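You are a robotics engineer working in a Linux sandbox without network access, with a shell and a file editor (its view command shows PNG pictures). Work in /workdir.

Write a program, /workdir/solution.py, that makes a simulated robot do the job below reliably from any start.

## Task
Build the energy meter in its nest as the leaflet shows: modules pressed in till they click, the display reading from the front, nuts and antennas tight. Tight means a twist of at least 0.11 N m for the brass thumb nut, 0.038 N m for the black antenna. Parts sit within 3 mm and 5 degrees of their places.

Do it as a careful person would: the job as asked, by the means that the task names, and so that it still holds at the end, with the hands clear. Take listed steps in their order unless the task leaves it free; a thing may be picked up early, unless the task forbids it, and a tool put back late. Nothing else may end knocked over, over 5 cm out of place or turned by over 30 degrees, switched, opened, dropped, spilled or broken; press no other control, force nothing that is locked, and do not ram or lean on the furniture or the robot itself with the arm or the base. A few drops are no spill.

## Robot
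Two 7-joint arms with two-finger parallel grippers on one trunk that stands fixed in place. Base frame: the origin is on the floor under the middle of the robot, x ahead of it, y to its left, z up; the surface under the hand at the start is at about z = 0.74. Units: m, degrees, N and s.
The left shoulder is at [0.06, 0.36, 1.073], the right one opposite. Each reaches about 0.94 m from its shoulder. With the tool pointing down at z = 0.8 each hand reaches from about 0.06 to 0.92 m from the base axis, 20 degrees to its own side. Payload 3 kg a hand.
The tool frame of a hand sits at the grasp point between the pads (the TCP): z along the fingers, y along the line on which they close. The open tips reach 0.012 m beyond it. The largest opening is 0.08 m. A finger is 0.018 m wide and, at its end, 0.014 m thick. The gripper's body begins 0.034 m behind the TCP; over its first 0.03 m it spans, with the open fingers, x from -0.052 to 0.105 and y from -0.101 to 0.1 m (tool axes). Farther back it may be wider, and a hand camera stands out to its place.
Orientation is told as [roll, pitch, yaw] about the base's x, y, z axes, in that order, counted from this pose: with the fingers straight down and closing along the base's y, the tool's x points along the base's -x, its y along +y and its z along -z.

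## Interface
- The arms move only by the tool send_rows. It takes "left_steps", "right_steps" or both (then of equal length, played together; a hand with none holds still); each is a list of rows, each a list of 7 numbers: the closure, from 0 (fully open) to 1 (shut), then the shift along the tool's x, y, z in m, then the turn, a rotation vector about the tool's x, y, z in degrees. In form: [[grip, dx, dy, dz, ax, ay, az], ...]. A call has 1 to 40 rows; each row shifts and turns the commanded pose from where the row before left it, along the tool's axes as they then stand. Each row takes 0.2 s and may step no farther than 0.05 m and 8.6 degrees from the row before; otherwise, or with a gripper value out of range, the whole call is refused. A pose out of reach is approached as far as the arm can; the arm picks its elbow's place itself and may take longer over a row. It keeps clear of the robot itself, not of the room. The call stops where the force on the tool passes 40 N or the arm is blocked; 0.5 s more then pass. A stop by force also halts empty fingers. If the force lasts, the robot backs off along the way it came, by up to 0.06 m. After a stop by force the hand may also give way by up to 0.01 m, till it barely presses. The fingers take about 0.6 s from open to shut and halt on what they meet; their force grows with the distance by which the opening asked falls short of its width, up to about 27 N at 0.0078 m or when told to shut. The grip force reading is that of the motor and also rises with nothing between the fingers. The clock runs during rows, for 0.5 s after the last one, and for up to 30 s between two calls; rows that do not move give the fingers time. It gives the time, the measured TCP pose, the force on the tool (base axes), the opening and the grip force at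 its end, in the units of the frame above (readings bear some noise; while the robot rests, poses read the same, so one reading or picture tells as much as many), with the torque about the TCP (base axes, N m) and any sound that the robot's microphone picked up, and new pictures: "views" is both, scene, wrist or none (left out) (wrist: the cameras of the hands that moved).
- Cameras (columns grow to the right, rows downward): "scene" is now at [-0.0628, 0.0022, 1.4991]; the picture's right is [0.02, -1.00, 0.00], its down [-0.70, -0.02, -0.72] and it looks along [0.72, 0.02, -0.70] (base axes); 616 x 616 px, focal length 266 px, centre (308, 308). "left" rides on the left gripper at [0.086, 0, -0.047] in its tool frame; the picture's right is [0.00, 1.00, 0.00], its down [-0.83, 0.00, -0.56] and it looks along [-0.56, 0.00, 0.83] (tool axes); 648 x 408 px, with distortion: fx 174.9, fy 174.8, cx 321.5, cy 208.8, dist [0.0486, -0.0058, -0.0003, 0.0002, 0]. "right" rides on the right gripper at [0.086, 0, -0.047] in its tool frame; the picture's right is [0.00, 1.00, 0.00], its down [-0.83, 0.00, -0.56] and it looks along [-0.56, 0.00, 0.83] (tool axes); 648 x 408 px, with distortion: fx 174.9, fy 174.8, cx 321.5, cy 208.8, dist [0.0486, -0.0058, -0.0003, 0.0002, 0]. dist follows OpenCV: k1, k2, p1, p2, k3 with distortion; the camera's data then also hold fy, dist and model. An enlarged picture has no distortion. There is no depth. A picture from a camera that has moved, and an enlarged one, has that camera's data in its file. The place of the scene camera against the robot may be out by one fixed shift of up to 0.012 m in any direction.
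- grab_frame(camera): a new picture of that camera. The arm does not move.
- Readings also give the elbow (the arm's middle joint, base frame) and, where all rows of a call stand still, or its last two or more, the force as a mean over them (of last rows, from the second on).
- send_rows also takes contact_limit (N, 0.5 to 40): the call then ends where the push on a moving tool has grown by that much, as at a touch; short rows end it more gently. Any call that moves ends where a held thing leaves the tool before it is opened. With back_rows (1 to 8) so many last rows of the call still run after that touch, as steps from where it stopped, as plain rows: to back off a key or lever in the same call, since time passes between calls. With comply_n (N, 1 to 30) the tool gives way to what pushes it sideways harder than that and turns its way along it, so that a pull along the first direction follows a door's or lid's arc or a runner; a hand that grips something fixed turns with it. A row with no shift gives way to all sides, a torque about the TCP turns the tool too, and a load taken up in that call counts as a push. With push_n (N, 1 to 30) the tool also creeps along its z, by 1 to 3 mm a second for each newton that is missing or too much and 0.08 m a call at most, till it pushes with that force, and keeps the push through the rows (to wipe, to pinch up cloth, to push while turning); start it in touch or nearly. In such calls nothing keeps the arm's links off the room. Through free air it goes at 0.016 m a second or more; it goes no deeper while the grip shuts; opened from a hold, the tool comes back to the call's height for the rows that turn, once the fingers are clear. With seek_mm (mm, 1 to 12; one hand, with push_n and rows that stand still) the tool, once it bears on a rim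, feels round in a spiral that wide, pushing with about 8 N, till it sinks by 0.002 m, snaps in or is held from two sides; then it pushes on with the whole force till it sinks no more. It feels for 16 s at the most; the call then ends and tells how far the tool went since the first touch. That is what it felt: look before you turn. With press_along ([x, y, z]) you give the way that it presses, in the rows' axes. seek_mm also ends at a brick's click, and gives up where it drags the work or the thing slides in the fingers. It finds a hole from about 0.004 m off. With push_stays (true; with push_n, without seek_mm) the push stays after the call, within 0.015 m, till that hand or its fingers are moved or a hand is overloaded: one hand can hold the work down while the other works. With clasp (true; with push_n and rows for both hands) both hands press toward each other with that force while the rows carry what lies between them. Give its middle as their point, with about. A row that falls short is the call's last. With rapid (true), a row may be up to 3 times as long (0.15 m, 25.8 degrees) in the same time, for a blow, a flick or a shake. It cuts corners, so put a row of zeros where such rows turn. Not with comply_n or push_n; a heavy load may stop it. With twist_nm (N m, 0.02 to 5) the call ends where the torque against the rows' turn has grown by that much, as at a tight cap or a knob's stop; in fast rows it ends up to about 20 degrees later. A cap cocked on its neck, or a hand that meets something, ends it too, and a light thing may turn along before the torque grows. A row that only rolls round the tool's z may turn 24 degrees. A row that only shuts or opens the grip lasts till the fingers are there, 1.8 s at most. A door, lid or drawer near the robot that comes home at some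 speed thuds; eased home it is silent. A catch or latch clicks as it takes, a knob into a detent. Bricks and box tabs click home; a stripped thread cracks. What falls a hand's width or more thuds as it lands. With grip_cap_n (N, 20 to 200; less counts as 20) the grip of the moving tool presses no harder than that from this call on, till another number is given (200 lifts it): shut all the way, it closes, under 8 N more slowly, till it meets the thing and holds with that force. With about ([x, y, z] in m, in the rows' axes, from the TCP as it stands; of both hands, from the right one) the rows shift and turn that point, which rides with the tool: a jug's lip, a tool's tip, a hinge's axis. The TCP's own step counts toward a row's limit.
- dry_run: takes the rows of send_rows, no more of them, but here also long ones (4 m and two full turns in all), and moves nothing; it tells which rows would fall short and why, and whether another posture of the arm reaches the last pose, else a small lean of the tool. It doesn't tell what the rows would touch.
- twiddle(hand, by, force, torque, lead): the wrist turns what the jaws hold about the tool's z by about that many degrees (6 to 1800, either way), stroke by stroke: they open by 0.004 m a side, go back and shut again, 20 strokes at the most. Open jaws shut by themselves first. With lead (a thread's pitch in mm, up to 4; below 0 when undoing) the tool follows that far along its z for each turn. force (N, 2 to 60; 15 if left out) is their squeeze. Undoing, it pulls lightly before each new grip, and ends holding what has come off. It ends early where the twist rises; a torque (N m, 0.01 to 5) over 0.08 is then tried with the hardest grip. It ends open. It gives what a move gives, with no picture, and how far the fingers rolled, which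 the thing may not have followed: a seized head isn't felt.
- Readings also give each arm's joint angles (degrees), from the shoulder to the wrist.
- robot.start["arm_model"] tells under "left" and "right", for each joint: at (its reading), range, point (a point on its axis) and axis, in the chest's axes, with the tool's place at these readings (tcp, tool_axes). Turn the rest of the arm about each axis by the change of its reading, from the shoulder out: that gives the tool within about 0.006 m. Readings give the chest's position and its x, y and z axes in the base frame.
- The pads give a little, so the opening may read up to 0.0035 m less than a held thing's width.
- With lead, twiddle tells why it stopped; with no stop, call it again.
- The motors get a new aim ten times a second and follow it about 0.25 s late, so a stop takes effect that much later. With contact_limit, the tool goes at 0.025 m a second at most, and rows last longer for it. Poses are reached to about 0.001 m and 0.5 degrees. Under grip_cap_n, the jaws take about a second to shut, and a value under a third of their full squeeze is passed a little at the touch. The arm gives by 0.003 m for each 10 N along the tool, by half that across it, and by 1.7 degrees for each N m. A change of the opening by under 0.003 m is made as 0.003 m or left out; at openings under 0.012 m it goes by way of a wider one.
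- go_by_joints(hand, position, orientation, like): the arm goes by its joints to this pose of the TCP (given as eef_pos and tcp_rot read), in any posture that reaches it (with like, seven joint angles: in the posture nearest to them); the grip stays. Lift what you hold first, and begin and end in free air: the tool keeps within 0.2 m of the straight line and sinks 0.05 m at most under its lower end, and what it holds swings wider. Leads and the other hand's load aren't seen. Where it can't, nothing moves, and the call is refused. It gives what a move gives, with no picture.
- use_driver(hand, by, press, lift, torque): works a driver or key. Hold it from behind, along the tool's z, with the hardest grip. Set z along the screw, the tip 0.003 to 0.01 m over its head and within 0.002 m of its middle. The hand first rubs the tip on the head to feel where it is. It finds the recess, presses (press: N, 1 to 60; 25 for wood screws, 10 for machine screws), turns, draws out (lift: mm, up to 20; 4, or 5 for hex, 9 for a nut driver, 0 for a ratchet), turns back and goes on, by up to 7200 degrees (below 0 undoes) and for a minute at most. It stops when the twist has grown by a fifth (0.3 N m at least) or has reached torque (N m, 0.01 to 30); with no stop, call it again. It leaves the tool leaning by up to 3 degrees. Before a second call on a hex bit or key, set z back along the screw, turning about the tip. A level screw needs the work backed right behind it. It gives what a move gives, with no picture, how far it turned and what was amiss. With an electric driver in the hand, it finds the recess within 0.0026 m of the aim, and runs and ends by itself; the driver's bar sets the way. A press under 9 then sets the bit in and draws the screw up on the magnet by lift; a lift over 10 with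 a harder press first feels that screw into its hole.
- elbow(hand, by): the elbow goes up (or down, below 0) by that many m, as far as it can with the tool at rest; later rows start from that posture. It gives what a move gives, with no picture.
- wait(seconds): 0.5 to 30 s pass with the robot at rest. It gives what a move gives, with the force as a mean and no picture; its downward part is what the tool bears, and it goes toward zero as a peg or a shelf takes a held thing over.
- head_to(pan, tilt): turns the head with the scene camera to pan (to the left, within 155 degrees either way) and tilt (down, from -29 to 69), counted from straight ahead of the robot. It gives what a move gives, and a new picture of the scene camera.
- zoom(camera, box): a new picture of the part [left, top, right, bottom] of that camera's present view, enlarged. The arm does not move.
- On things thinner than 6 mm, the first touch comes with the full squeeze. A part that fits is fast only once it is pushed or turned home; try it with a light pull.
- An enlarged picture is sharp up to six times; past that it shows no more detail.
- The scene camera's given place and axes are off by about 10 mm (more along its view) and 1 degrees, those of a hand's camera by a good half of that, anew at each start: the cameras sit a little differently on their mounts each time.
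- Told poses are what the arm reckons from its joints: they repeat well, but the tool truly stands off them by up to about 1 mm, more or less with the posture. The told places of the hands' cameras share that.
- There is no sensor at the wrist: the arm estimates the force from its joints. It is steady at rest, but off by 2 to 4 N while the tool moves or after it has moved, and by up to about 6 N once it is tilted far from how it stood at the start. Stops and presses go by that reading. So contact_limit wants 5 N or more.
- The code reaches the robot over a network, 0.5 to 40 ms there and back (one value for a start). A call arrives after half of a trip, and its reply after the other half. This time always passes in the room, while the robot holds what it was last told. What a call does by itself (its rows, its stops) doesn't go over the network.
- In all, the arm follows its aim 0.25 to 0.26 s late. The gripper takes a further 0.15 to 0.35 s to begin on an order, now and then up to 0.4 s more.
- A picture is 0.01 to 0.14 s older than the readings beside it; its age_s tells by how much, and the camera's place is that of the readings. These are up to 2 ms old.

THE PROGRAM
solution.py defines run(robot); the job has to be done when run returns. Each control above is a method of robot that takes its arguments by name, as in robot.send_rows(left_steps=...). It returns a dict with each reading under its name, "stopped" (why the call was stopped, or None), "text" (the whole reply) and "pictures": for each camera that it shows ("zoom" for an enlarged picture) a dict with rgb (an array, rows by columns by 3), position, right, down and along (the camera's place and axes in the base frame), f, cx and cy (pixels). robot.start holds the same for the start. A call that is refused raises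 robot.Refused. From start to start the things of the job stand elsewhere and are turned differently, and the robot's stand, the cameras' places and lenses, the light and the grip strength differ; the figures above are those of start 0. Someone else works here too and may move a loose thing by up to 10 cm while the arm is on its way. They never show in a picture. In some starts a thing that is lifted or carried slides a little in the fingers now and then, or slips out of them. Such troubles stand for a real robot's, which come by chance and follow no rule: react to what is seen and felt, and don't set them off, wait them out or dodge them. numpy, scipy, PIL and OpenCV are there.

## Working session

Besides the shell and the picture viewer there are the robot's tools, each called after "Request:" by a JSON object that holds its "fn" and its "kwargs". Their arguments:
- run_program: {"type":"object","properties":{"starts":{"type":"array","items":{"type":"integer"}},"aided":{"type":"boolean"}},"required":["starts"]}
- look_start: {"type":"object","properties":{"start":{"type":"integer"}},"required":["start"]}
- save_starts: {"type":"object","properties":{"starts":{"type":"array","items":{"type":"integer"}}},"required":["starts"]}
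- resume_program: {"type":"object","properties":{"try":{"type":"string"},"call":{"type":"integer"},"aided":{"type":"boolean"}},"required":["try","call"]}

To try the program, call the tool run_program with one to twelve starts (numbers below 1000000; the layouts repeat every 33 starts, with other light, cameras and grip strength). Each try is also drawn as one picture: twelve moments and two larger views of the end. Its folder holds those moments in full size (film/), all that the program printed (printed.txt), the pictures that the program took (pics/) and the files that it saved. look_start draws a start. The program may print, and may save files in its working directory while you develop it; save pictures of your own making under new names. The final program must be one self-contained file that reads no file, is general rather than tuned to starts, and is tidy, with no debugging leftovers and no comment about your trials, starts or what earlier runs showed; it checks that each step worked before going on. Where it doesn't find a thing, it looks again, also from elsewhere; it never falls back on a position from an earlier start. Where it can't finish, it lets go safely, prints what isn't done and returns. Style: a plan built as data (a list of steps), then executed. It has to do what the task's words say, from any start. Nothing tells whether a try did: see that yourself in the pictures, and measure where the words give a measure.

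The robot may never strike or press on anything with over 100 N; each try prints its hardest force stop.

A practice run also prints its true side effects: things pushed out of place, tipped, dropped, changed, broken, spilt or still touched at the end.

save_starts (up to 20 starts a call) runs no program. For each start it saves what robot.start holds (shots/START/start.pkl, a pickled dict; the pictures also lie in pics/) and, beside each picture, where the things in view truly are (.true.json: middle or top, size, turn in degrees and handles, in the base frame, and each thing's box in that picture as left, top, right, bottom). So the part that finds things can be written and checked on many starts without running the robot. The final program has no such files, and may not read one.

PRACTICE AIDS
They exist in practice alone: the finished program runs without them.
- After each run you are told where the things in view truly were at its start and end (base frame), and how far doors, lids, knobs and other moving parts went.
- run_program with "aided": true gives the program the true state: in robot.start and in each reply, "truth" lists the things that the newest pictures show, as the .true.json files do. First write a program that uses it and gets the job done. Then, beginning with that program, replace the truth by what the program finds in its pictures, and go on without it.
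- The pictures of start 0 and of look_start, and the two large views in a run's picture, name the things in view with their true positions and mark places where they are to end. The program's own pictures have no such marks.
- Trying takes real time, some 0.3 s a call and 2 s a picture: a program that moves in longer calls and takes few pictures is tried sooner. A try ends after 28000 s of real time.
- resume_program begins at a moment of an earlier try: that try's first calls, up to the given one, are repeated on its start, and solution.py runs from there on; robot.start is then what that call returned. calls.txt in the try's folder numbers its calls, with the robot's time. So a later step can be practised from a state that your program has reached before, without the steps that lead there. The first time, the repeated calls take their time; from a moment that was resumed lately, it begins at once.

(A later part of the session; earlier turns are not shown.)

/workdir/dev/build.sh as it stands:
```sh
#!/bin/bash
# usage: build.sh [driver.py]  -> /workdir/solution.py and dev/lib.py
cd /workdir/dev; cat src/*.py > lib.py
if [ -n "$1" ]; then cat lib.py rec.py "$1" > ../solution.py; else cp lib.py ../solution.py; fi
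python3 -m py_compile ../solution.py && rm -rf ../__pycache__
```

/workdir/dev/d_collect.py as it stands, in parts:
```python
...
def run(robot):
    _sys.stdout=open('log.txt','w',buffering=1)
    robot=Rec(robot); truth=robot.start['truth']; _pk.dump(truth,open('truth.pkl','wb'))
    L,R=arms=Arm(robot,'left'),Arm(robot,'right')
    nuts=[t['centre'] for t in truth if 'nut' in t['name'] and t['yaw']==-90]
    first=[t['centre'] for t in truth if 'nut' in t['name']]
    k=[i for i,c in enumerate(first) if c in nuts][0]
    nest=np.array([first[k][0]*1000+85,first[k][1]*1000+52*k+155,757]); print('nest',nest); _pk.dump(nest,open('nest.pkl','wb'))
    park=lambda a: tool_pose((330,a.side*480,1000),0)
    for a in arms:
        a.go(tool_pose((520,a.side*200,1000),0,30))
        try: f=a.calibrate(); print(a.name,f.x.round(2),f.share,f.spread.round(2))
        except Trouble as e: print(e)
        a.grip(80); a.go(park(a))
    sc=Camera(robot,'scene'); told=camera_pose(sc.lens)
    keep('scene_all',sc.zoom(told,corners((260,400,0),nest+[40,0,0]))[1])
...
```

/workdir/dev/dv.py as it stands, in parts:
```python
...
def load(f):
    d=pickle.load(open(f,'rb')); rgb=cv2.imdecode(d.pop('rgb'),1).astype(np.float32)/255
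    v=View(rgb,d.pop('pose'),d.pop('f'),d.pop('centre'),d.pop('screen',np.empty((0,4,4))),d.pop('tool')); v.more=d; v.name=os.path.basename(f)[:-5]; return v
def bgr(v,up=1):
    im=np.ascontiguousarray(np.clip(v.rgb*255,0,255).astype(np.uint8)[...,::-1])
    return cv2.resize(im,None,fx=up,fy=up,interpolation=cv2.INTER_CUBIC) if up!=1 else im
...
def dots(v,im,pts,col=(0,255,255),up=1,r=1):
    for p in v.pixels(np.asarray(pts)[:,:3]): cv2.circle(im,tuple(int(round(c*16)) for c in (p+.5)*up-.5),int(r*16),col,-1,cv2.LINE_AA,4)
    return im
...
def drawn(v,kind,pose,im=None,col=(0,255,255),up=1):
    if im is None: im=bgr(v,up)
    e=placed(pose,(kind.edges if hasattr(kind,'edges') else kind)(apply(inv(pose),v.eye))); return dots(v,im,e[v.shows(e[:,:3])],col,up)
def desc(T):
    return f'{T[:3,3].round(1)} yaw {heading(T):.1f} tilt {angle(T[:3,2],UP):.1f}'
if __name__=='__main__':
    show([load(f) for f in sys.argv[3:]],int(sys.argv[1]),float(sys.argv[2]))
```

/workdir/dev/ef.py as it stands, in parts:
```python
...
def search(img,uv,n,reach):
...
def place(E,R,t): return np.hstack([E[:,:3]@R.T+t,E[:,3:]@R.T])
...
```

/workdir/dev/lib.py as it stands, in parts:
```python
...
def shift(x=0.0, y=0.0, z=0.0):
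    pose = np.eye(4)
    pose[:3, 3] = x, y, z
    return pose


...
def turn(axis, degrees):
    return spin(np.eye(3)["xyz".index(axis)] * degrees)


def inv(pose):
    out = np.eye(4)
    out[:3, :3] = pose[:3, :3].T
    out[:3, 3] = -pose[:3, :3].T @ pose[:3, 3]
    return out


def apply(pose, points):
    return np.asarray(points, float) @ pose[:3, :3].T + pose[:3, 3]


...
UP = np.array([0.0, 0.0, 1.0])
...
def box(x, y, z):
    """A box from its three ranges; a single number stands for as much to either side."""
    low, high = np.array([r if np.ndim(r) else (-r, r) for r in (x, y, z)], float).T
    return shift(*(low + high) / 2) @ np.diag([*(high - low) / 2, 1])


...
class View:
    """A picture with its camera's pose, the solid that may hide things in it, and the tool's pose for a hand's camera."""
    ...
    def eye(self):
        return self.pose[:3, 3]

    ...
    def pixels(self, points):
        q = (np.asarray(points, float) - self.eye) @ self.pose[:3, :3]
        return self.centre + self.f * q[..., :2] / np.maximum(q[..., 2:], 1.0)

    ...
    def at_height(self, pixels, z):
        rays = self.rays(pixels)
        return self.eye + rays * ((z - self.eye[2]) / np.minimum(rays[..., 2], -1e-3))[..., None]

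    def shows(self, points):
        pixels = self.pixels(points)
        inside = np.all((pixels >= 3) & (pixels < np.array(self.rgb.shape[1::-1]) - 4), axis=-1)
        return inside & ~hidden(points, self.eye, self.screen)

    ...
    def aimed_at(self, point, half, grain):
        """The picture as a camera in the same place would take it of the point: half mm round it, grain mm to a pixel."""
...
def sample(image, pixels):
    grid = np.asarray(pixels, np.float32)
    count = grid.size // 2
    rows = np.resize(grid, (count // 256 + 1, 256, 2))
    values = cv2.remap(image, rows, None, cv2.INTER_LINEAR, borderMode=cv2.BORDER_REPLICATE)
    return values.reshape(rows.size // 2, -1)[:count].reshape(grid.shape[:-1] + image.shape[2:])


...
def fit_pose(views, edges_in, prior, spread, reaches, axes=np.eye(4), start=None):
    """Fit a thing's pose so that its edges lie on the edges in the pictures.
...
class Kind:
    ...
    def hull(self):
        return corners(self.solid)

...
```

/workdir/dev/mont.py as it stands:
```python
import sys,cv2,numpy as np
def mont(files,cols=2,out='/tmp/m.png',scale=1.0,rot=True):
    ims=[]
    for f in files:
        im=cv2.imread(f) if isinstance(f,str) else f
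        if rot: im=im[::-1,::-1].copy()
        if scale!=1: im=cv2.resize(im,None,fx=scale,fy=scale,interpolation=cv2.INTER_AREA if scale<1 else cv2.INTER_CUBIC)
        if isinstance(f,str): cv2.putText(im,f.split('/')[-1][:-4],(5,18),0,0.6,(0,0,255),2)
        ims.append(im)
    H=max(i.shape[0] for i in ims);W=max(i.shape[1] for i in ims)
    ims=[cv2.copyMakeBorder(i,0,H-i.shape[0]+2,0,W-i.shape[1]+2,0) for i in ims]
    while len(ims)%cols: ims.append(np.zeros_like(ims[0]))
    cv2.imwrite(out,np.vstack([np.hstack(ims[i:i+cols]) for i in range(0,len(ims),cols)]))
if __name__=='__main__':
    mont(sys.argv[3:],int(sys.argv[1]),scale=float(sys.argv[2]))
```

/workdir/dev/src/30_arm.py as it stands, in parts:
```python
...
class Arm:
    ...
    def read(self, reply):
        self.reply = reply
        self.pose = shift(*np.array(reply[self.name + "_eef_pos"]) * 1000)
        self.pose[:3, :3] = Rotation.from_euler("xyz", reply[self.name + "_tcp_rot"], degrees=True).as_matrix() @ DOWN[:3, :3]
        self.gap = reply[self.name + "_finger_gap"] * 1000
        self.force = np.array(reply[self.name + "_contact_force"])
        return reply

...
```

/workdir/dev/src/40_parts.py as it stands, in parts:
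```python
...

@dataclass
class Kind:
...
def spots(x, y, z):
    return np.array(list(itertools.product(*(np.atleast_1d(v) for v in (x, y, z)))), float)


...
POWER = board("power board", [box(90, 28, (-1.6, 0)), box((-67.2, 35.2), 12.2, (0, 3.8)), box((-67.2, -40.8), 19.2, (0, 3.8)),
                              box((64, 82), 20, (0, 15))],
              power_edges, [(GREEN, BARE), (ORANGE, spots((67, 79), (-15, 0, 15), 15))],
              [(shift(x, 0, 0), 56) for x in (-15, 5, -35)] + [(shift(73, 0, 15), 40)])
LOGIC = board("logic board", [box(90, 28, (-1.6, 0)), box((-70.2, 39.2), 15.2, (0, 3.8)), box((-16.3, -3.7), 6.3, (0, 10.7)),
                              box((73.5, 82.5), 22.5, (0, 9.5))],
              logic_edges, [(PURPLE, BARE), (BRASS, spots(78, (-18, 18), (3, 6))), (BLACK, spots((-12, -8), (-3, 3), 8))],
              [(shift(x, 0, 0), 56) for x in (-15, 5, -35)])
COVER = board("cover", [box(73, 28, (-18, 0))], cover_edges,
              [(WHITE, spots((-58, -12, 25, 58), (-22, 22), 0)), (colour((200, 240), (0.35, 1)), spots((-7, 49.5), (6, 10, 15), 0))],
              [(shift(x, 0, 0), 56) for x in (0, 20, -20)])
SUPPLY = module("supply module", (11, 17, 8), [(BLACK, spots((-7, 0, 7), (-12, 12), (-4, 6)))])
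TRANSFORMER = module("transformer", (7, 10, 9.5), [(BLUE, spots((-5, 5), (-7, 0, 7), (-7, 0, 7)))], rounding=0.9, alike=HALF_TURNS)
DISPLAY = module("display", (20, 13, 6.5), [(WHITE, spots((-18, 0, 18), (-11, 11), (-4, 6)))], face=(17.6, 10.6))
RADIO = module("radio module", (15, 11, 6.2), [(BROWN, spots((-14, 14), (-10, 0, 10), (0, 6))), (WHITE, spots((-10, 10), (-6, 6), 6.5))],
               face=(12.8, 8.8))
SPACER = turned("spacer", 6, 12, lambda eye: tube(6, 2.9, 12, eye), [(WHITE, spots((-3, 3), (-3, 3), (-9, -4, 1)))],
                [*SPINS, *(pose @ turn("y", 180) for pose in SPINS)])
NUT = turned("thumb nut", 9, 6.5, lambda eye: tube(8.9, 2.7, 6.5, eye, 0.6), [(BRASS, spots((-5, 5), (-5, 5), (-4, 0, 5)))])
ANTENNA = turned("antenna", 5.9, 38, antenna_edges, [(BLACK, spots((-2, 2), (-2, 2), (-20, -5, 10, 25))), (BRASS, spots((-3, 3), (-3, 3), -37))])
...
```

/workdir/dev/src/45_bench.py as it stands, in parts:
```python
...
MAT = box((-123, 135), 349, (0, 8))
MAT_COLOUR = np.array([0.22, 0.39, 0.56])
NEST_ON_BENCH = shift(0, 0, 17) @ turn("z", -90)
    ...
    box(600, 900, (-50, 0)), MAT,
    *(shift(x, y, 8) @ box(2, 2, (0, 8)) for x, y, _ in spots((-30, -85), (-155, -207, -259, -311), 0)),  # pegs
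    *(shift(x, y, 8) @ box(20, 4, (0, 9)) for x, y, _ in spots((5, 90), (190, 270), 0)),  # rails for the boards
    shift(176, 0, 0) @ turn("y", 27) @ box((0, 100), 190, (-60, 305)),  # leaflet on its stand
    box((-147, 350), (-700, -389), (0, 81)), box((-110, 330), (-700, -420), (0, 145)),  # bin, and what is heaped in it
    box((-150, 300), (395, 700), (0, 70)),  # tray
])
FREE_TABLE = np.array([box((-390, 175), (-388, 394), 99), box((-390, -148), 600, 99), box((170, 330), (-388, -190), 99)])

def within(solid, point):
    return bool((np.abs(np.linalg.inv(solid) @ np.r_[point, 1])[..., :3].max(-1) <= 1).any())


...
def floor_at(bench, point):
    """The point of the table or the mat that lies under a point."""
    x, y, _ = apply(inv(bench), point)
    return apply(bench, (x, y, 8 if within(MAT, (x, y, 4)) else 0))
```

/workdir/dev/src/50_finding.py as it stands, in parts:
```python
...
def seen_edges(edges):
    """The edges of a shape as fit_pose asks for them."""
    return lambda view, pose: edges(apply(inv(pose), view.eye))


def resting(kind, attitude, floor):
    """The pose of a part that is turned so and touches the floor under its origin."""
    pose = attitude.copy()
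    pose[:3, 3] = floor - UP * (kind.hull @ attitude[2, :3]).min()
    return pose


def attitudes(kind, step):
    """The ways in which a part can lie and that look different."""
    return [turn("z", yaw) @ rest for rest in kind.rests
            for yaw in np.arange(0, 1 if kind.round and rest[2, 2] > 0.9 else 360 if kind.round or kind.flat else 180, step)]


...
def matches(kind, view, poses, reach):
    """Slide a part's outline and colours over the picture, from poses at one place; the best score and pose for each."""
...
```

View /tmp/m.png

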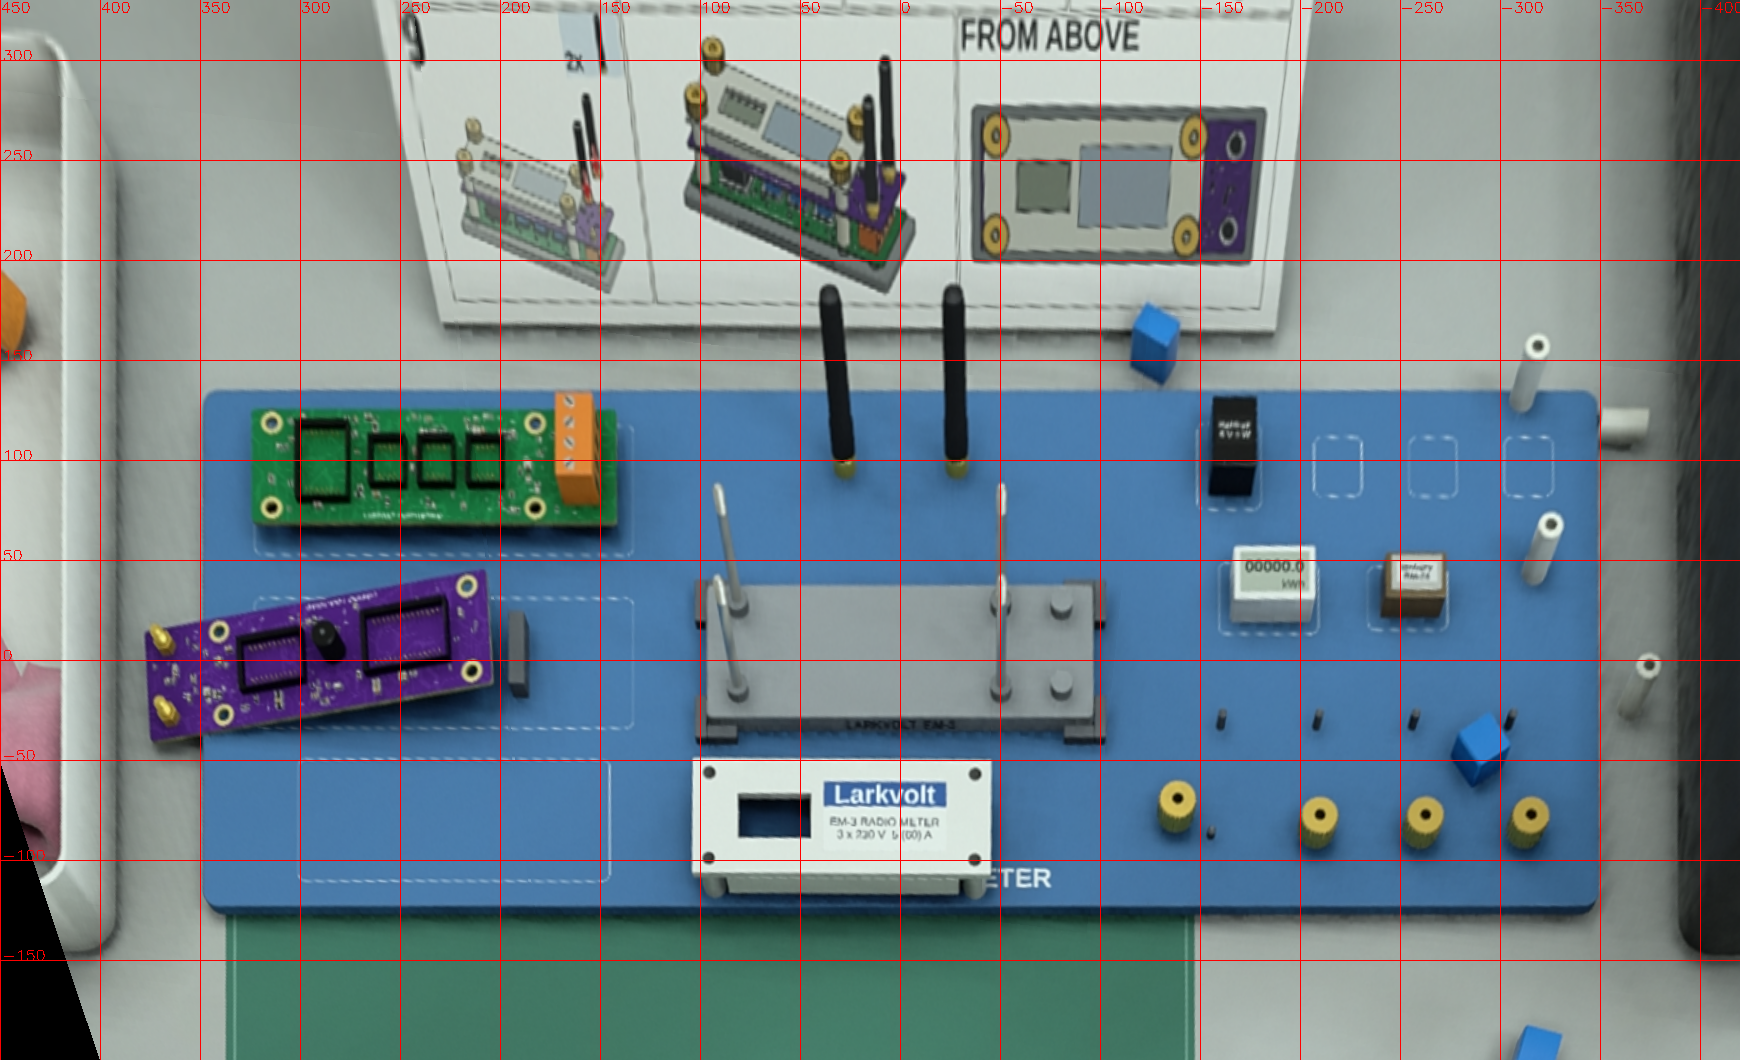

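```bash
cd /workdir/dev; python3 - <<'EOF'
s=open('src/45_bench.py').read()
s=s.replace("MAT_COLOUR = np.array([0.22, 0.39, 0.56])","MAT_COLOUR = np.array([0.27, 0.415, 0.58])")
s=s.replace("""    *(shift(x, y, 8) @ box(2, 2, (0, 8)) for x, y, _ in spots((-30, -85), (-155, -207, -259, -311), 0)),  # pegs
""","""    *(shift(-34, -160 - 48 * k, 8) @ box(2, 2, (0, 9)) for k in range(4)),  # pegs for the spacers
    *(shift(-85, -155 - 52 * k, 8) @ box(2, 2, (0, 6)) for k in range(4)),  # pegs for the nuts
""")
s=s.replace("""    shift(176, 0, 0) @ turn("y", 27) @ box((0, 100), 190, (-60, 305)),  # leaflet on its stand
""","")
s=s.replace("box((-150, 300), (395, 700), (0, 70)),  # tray\n])","box((-150, 320), (390, 700), (0, 70)),  # tray\n])\nLEAFLET_ON_BENCH = shift(176, 0, 0) @ turn(\"y\", 27)\nLEAFLET = np.array([box((0, 90), 209, (0, 305)), turn(\"y\", -27) @ box((3, 195), 209, (0, 5))])")
s=s.replace("FREE_TABLE = np.array([box((-390, 175), (-388, 394), 99), box((-390, -148), 600, 99), box((170, 330), (-388, -190), 99)])","OPEN_TABLE = np.array([box((-395, 340), 389, 999), box((-395, -148), 520, 999)])")
open('src/45_bench.py','w').write(s)
EOF
cat >> src/50_finding.py <<'EOF'
def mosaic(views):
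    """One picture made of several that a camera took from one place."""
    f = max(view.f for view in views)
    flat = np.vstack([(np.array([(0, 0), view.rgb.shape[1::-1]]) - view.centre) / view.f for view in views])
    width, height = (np.ptp(flat, axis=0) * f).astype(int)
    out = View(np.zeros((height, width, 3), np.float32), views[0].pose, f, -flat.min(0) * f)
    for view in views:
        scale = f / view.f
        warp = np.c_[scale * np.eye(2), out.centre - scale * view.centre]
        cv2.warpAffine(view.rgb, warp, (width, height), out.rgb, cv2.INTER_LINEAR, cv2.BORDER_TRANSPARENT)
    return out


def seeds(kind, view, bench):
    """Places on the bench where a part may be, each with how far round it to search."""
    if kind is SPACER:
        places = [(point, 42) for point in apply(bench, spots(np.arange(-360, 340, 75), np.arange(-450, 460, 75), 0))]
        return [(point, reach) for point, reach in places if view.shows(point[None] + 20 * UP)[0]]
    test, points = kind.colours[-1] if kind is COVER else kind.colours[0]
    small = cv2.resize(view.rgb, None, fx=0.5, fy=0.5, interpolation=cv2.INTER_AREA)
    labels, count = ndimage.label(cv2.morphologyEx(test(cv2.cvtColor(small, cv2.COLOR_RGB2HSV)).astype(np.uint8), cv2.MORPH_OPEN, np.ones((2, 2))))
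    out = []
    for index, (rows, columns) in enumerate(ndimage.find_objects(labels), 1):
        point = view.at_height(np.array([columns.start + columns.stop, rows.start + rows.stop]), bench[2, 3] + 16)
        size = max(rows.stop - rows.start, columns.stop - columns.start) * 2 / view.scale(point)
        if 0.35 * kind.radius < size < 3.2 * kind.radius and within(bench @ OPEN_TABLE, point):
            out.append((point, 0.8 * kind.radius + 3))
    return out


EOF
./build.sh; cat > /tmp/a.py <<'EOF'
from dv import *
import time
def prep(st):
    R=f'../runs/008_start{st}/'; N=pickle.load(open(R+'nest.pkl','rb')); B=shift(N[0],N[1],740)
    vs=[load(R+f'scene{i}.view') for i in range(5)]+[load(R+'scene_all.view')]
    m=mosaic(vs[::-1]); 
    f=fit_pose(vs[-1:],seen_edges(bench_edges),B,[30,30,15,1,1,1],(25,15,8,4))
    f=fit_pose([m],seen_edges(bench_edges),B,[30,30,15,1,1,1],(4,3,2,1,1),start=f.pose)
    m.pose=B@inv(f.pose)@m.pose
    m=replace(m,rgb=m.rgb*(MAT_COLOUR/np.median(sample(m.rgb,m.pixels(apply(B,spots(np.arange(-110,120,10),np.arange(-330,330,10),8)))),0)).astype(np.float32))
    return m,B,pickle.load(open(R+'truth.pkl','rb'))
if __name__=='__main__':
  ims=[]
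  for st in (0,8):
    m,B,truth=prep(st); im=bgr(m)
    for kind in (POWER,LOGIC,COVER,ANTENNA,DISPLAY,RADIO,SUPPLY,TRANSFORMER,NUT,SPACER):
        t=time.time(); S=seeds(kind,m,B); res=[]
        for p,reach in S:
            fl=floor_at(B,p); res+=matches(kind,m,[resting(kind,a,fl) for a in attitudes(kind,4 if kind.flat else 10)],reach)[:1]
        res.sort(key=lambda r:-r[0]); print(kind.name,len(S),'%.1fs'%(time.time()-t))
        for s,T in res[:7 if kind in(SPACER,NUT) else 4]:
            print('   %.2f'%s,desc(T))
            if s>.3: drawn(m,kind,T,im)
    ims.append(im)
  mont(ims,1,rot=False,scale=0.9)
EOF
sed -i 's/^@dataclass$/@dataclass(eq=False)/' src/40_parts.py; ./build.sh; cp /tmp/a.py t_survey.py; ./p t_survey.py
```

```text
power board 1 0.2s
   0.39 [741.9 224.2 749.6] yaw -92.0 tilt 0.0
logic board 2 0.2s
   0.48 [601.1 213.7 749.6] yaw 32.0 tilt 0.0
   0.05 [ 894.5 -179.7  741.6] yaw 84.0 tilt 0.0
cover 1 0.1s
   0.18 [ 522.5 -328.6  758. ] yaw 88.0 tilt 0.0
antenna 27 1.0s
   0.89 [741.7  18.1 786. ] yaw 0.0 tilt 0.0
   0.77 [740.9 -38.1 786. ] yaw 0.0 tilt 0.0
   0.28 [ 294.6 -371.7  745.9] yaw -20.0 tilt 90.0
   0.28 [491.2 -39.9 745.9] yaw 70.0 tilt 90.0
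display 12 0.7s
   0.76 [ 670.4 -176.1  754.5] yaw 120.0 tilt 0.0
   0.62 [796.5  -5.9 753. ] yaw 90.0 tilt 90.0
   0.58 [638.9  78.  761. ] yaw 0.0 tilt 90.0
   0.42 [816.1  -5.1 746.5] yaw -90.0 tilt 180.0
radio module 6 0.4s
   0.20 [738.2 149.5 754.2] yaw 0.0 tilt 0.0
   0.15 [881.1 -34.9 751. ] yaw 60.0 tilt 90.0
   0.14 [872.9 -33.3 755. ] yaw 0.0 tilt 90.0
   0.14 [881.2 -35.6 751. ] yaw 60.0 tilt 90.0
supply module 29 1.6s
   0.87 [ 745. -175.  756.] yaw 90.0 tilt 0.0
   0.33 [918.6 -45.8 751. ] yaw 90.0 tilt 90.0
   0.31 [917.7 -45.9 751. ] yaw 90.0 tilt 90.0
   0.30 [ 619.  -420.5  748. ] yaw 0.0 tilt 0.0
transformer 14 0.7s
   0.90 [ 542.  -374.4  749.5] yaw 60.0 tilt 0.0
   0.80 [ 631.8 -285.5  755. ] yaw 110.0 tilt 90.0
   0.66 [773.5  34.9 757.5] yaw -150.0 tilt 180.0
   0.09 [709.4 145.8 758. ] yaw 0.0 tilt 90.0
thumb nut 16 0.4s
   0.73 [ 558.1 -269.2  754.5] yaw 50.0 tilt 180.0
   0.70 [ 557.4 -320.5  754.5] yaw -90.0 tilt 180.0
   0.67 [ 558.  -217.   754.5] yaw -100.0 tilt 180.0
   0.64 [ 558.5 -164.9  754.5] yaw -150.0 tilt 180.0
   0.32 [ 914.2 -102.3  749. ] yaw -90.0 tilt 90.0
   0.31 [859.2 -98.6 749. ] yaw -90.0 tilt 90.0
   0.29 [ 906.3 -202.9  749. ] yaw 80.0 tilt 90.0
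spacer 119 6.1s
   0.86 [ 710.1 -330.3  760. ] yaw -20.0 tilt 180.0
   0.86 [ 710.1 -330.3  760. ] yaw 0.0 tilt 0.0
   0.81 [ 678.5 -355.3  752. ] yaw 0.0 tilt 0.0
   0.79 [ 678.6 -355.1  752. ] yaw -20.0 tilt 180.0
   0.73 [ 830.4 -285.1  752. ] yaw 140.0 tilt 180.0
   0.72 [ 830.4 -285.2  752. ] yaw 60.0 tilt 180.0
   0.71 [ 470.8 -210.8  752. ] yaw -20.0 tilt 180.0
power board 1 0.2s
   0.32 [740.  271.7 749.6] yaw -88.0 tilt 0.0
logic board 2 0.2s
   0.37 [643.7 332.6 749.6] yaw 100.0 tilt 0.0
   0.05 [902.1 -49.6 741.6] yaw 84.0 tilt 0.0
cover 1 0.1s
   0.63 [551.4  66.6 766. ] yaw -88.0 tilt 0.0
antenna 20 0.7s
   0.86 [741.4  11.6 786. ] yaw 0.0 tilt 0.0
   0.82 [740.4  67.9 786. ] yaw 0.0 tilt 0.0
   0.23 [701.7 281.5 753.9] yaw -90.0 tilt 90.0
   0.22 [ 757.5 -131.   753.9] yaw 180.0 tilt 90.0
display 11 0.7s
   0.82 [ 677.4 -144.7  754.5] yaw 90.0 tilt 0.0
   0.38 [811.1  49.3 746.5] yaw -80.0 tilt 180.0
   0.35 [897.1  57.  760. ] yaw 90.0 tilt 90.0
   0.24 [292.5 285.2 746.5] yaw 90.0 tilt 0.0
radio module 6 0.4s
   0.33 [ 674.5 -215.2  754.2] yaw 90.0 tilt 0.0
   0.20 [739.3 198.8 754.2] yaw -170.0 tilt 180.0
   0.18 [879.6  57.5 755. ] yaw 90.0 tilt 90.0
   0.11 [935.2 131.9 751. ] yaw 10.0 tilt 90.0
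supply module 21 1.2s
   0.86 [ 741.1 -125.   756. ] yaw -90.0 tilt 180.0
   0.85 [ 741.2 -124.9  756. ] yaw -90.0 tilt 180.0
   0.33 [912.5  50.6 751. ] yaw 90.0 tilt 90.0
   0.31 [911.   51.9 751. ] yaw 90.0 tilt 90.0
transformer 22 1.1s
   0.84 [ 447.5 -277.3  747. ] yaw 70.0 tilt 90.0
   0.74 [ 593.2 -247.1  755. ] yaw 120.0 tilt 90.0
   0.62 [801.  -87.  749.5] yaw 150.0 tilt 0.0
   0.24 [523.2  20.1 747. ] yaw 90.0 tilt 90.0
thumb nut 16 0.4s
   0.72 [ 557.7 -271.1  754.5] yaw 0.0 tilt 0.0
   0.70 [ 558.6 -219.5  754.5] yaw -70.0 tilt 180.0
   0.70 [565.3 -96.9 754.5] yaw 0.0 tilt 0.0
   0.67 [ 558.1 -166.7  754.5] yaw -170.0 tilt 180.0
   0.31 [908.1  -5.9 749. ] yaw -90.0 tilt 90.0
   0.28 [ 908.  -105.6  749. ] yaw -90.0 tilt 90.0
   0.25 [861.4  -7.6 749. ] yaw -90.0 tilt 90.0
spacer 120 6.0s
   0.85 [ 688.4 -276.5  760. ] yaw -130.0 tilt 180.0
   0.83 [ 688.3 -276.2  760. ] yaw -20.0 tilt 180.0
   0.78 [ 783.5 -273.   752. ] yaw -20.0 tilt 180.0
   0.77 [ 682.9 -215.6  754. ] yaw 90.0 tilt 90.0
   0.75 [ 682.8 -215.4  754. ] yaw 90.0 tilt 90.0
   0.65 [ 682.9 -140.8  754. ] yaw 90.0 tilt 90.0
   0.62 [783.8  -4.9 754. ] yaw -90.0 tilt 90.0
```

```bash
cd /workdir/dev; cat > /tmp/a.py <<'EOF'
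from t_survey import *
ims=[]
def truthpose(kind,t):
    T=shift(*np.array(t['centre'])*1000)@turn('z',t['yaw'])
    if kind.flat: T=T@shift(0,0,-(kind.hull[:,2].max()+kind.hull[:,2].min())/2)
    return T
K={'power':POWER,'logic':LOGIC,'cover':COVER,'radio':RADIO,'display':DISPLAY,'supply':SUPPLY,'nut':NUT,'spacer':SPACER,'transformer':TRANSFORMER}
def kindof(t): return [k for n,k in K.items() if n in t['name']][0]
if __name__=='__main__':
  for st in (0,8):
    m,B,truth=prep(st)
    for t in truth:
        k=kindof(t)
        if k in (POWER,LOGIC,COVER,RADIO):
            T=truthpose(k,t); T=fit_pose([m],seen_edges(k.edges),T,[5,5,3,5,5,3],(6,4,2,1.5)).pose
            p=m.aimed_at(T[:3,3],k.radius*1.2,k.radius/200); ims.append(dots(p,drawn(p,k,T),np.vstack([apply(T,c[1]) for c in k.colours]),(0,0,255),r=2))
            hsv=cv2.cvtColor(m.rgb,cv2.COLOR_RGB2HSV)
            for test,pts in k.colours:
                c=sample(hsv,m.pixels(apply(T,pts))); print(k.name,desc(T),test(c).mean().round(2),np.percentile(c,[15,50,85],axis=0).T.round(2).tolist().__repr__().replace('0000000','')[:200])
  mont(ims,4,rot=False,scale=.9)
EOF
sed -i 's/np.percentile(c,\[15,50,85\],axis=0).T.round(2).tolist().__repr__().replace(.0000000.,..)\[:200\]/*np.percentile(c,[15,50,85],axis=0).T/' /tmp/a.py; cp /tmp/a.py t_col.py; ./p t_col.py
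```

```text
power board [733.2 220.  756.7] yaw -90.0 tilt 0.1 1.0 [141.27 144.45 145.07] [0.51 0.62 0.73] [0.4  0.42 0.47]
power board [733.2 220.  756.7] yaw -90.0 tilt 0.1 1.0 [26.88 27.01 27.05] [0.73 0.74 0.75] [0.8  0.81 0.81]
logic board [597.6 212.6 754.6] yaw 32.2 tilt 3.3 0.9 [267.05 267.92 268.74] [0.49 0.64 0.68] [0.46 0.49 0.51]
logic board [597.6 212.6 754.6] yaw 32.2 tilt 3.3 1.0 [46.8  48.03 48.92] [0.51 0.53 0.56] [0.73 0.77 0.8 ]
logic board [597.6 212.6 754.6] yaw 32.2 tilt 3.3 1.0 [260.76 275.82 294.4 ] [0.02 0.03 0.03] [0.13 0.13 0.14]
cover [502.   -0.8 761.7] yaw 59.1 tilt 3.4 1.0 [230.5  246.05 251.38] [0.01 0.01 0.01] [0.79 0.81 0.81]
cover [502.   -0.8 761.7] yaw 59.1 tilt 3.4 1.0 [219.42 219.78 219.93] [0.57 0.57 0.58] [0.57 0.59 0.6 ]
radio module [ 678.2 -264.9  752.7] yaw -90.9 tilt 0.8 0.17 [ 31.24  35.91 220.81] [0.07 0.21 0.34] [0.18 0.39 0.56]
radio module [ 678.2 -264.9  752.7] yaw -90.9 tilt 0.8 1.0 [28.26 54.92 87.26] [0.01 0.01 0.02] [0.65 0.66 0.66]
power board [732.7 269.9 757.1] yaw -90.0 tilt 0.1 0.8 [140.93 144.   144.73] [0.52 0.65 0.72] [0.4  0.42 0.52]
power board [732.7 269.9 757.1] yaw -90.0 tilt 0.1 1.0 [25.79 25.97 26.17] [0.72 0.75 0.75] [0.81 0.81 0.82]
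logic board [641.2 330.9 756.2] yaw 92.8 tilt 2.6 0.6 [267.2  269.94 281.24] [0.26 0.5  0.7 ] [0.4  0.45 0.58]
logic board [641.2 330.9 756.2] yaw 92.8 tilt 2.6 0.0 [141.17 269.13 303.05] [0.04 0.39 0.7 ] [0.36 0.45 0.53]
logic board [641.2 330.9 756.2] yaw 92.8 tilt 2.6 0.75 [113.12 189.07 232.28] [0.03 0.04 0.04] [0.09 0.12 0.17]
cover [552.8  67.7 765.7] yaw -90.4 tilt 0.1 1.0 [324.59 329.41 338.77] [0.02 0.02 0.02] [0.81 0.81 0.81]
cover [552.8  67.7 765.7] yaw -90.4 tilt 0.1 1.0 [218.69 218.96 219.22] [0.57 0.6  0.61] [0.53 0.55 0.57]
radio module [ 678.2 -214.9  752.9] yaw -91.0 tilt 0.9 0.17 [ 25.34  31.73 182.79] [0.11 0.21 0.32] [0.2  0.39 0.51]
radio module [ 678.2 -214.9  752.9] yaw -91.0 tilt 0.9 1.0 [ 10.03  25.31 104.17] [0.02 0.02 0.03] [0.67 0.67 0.68]
```

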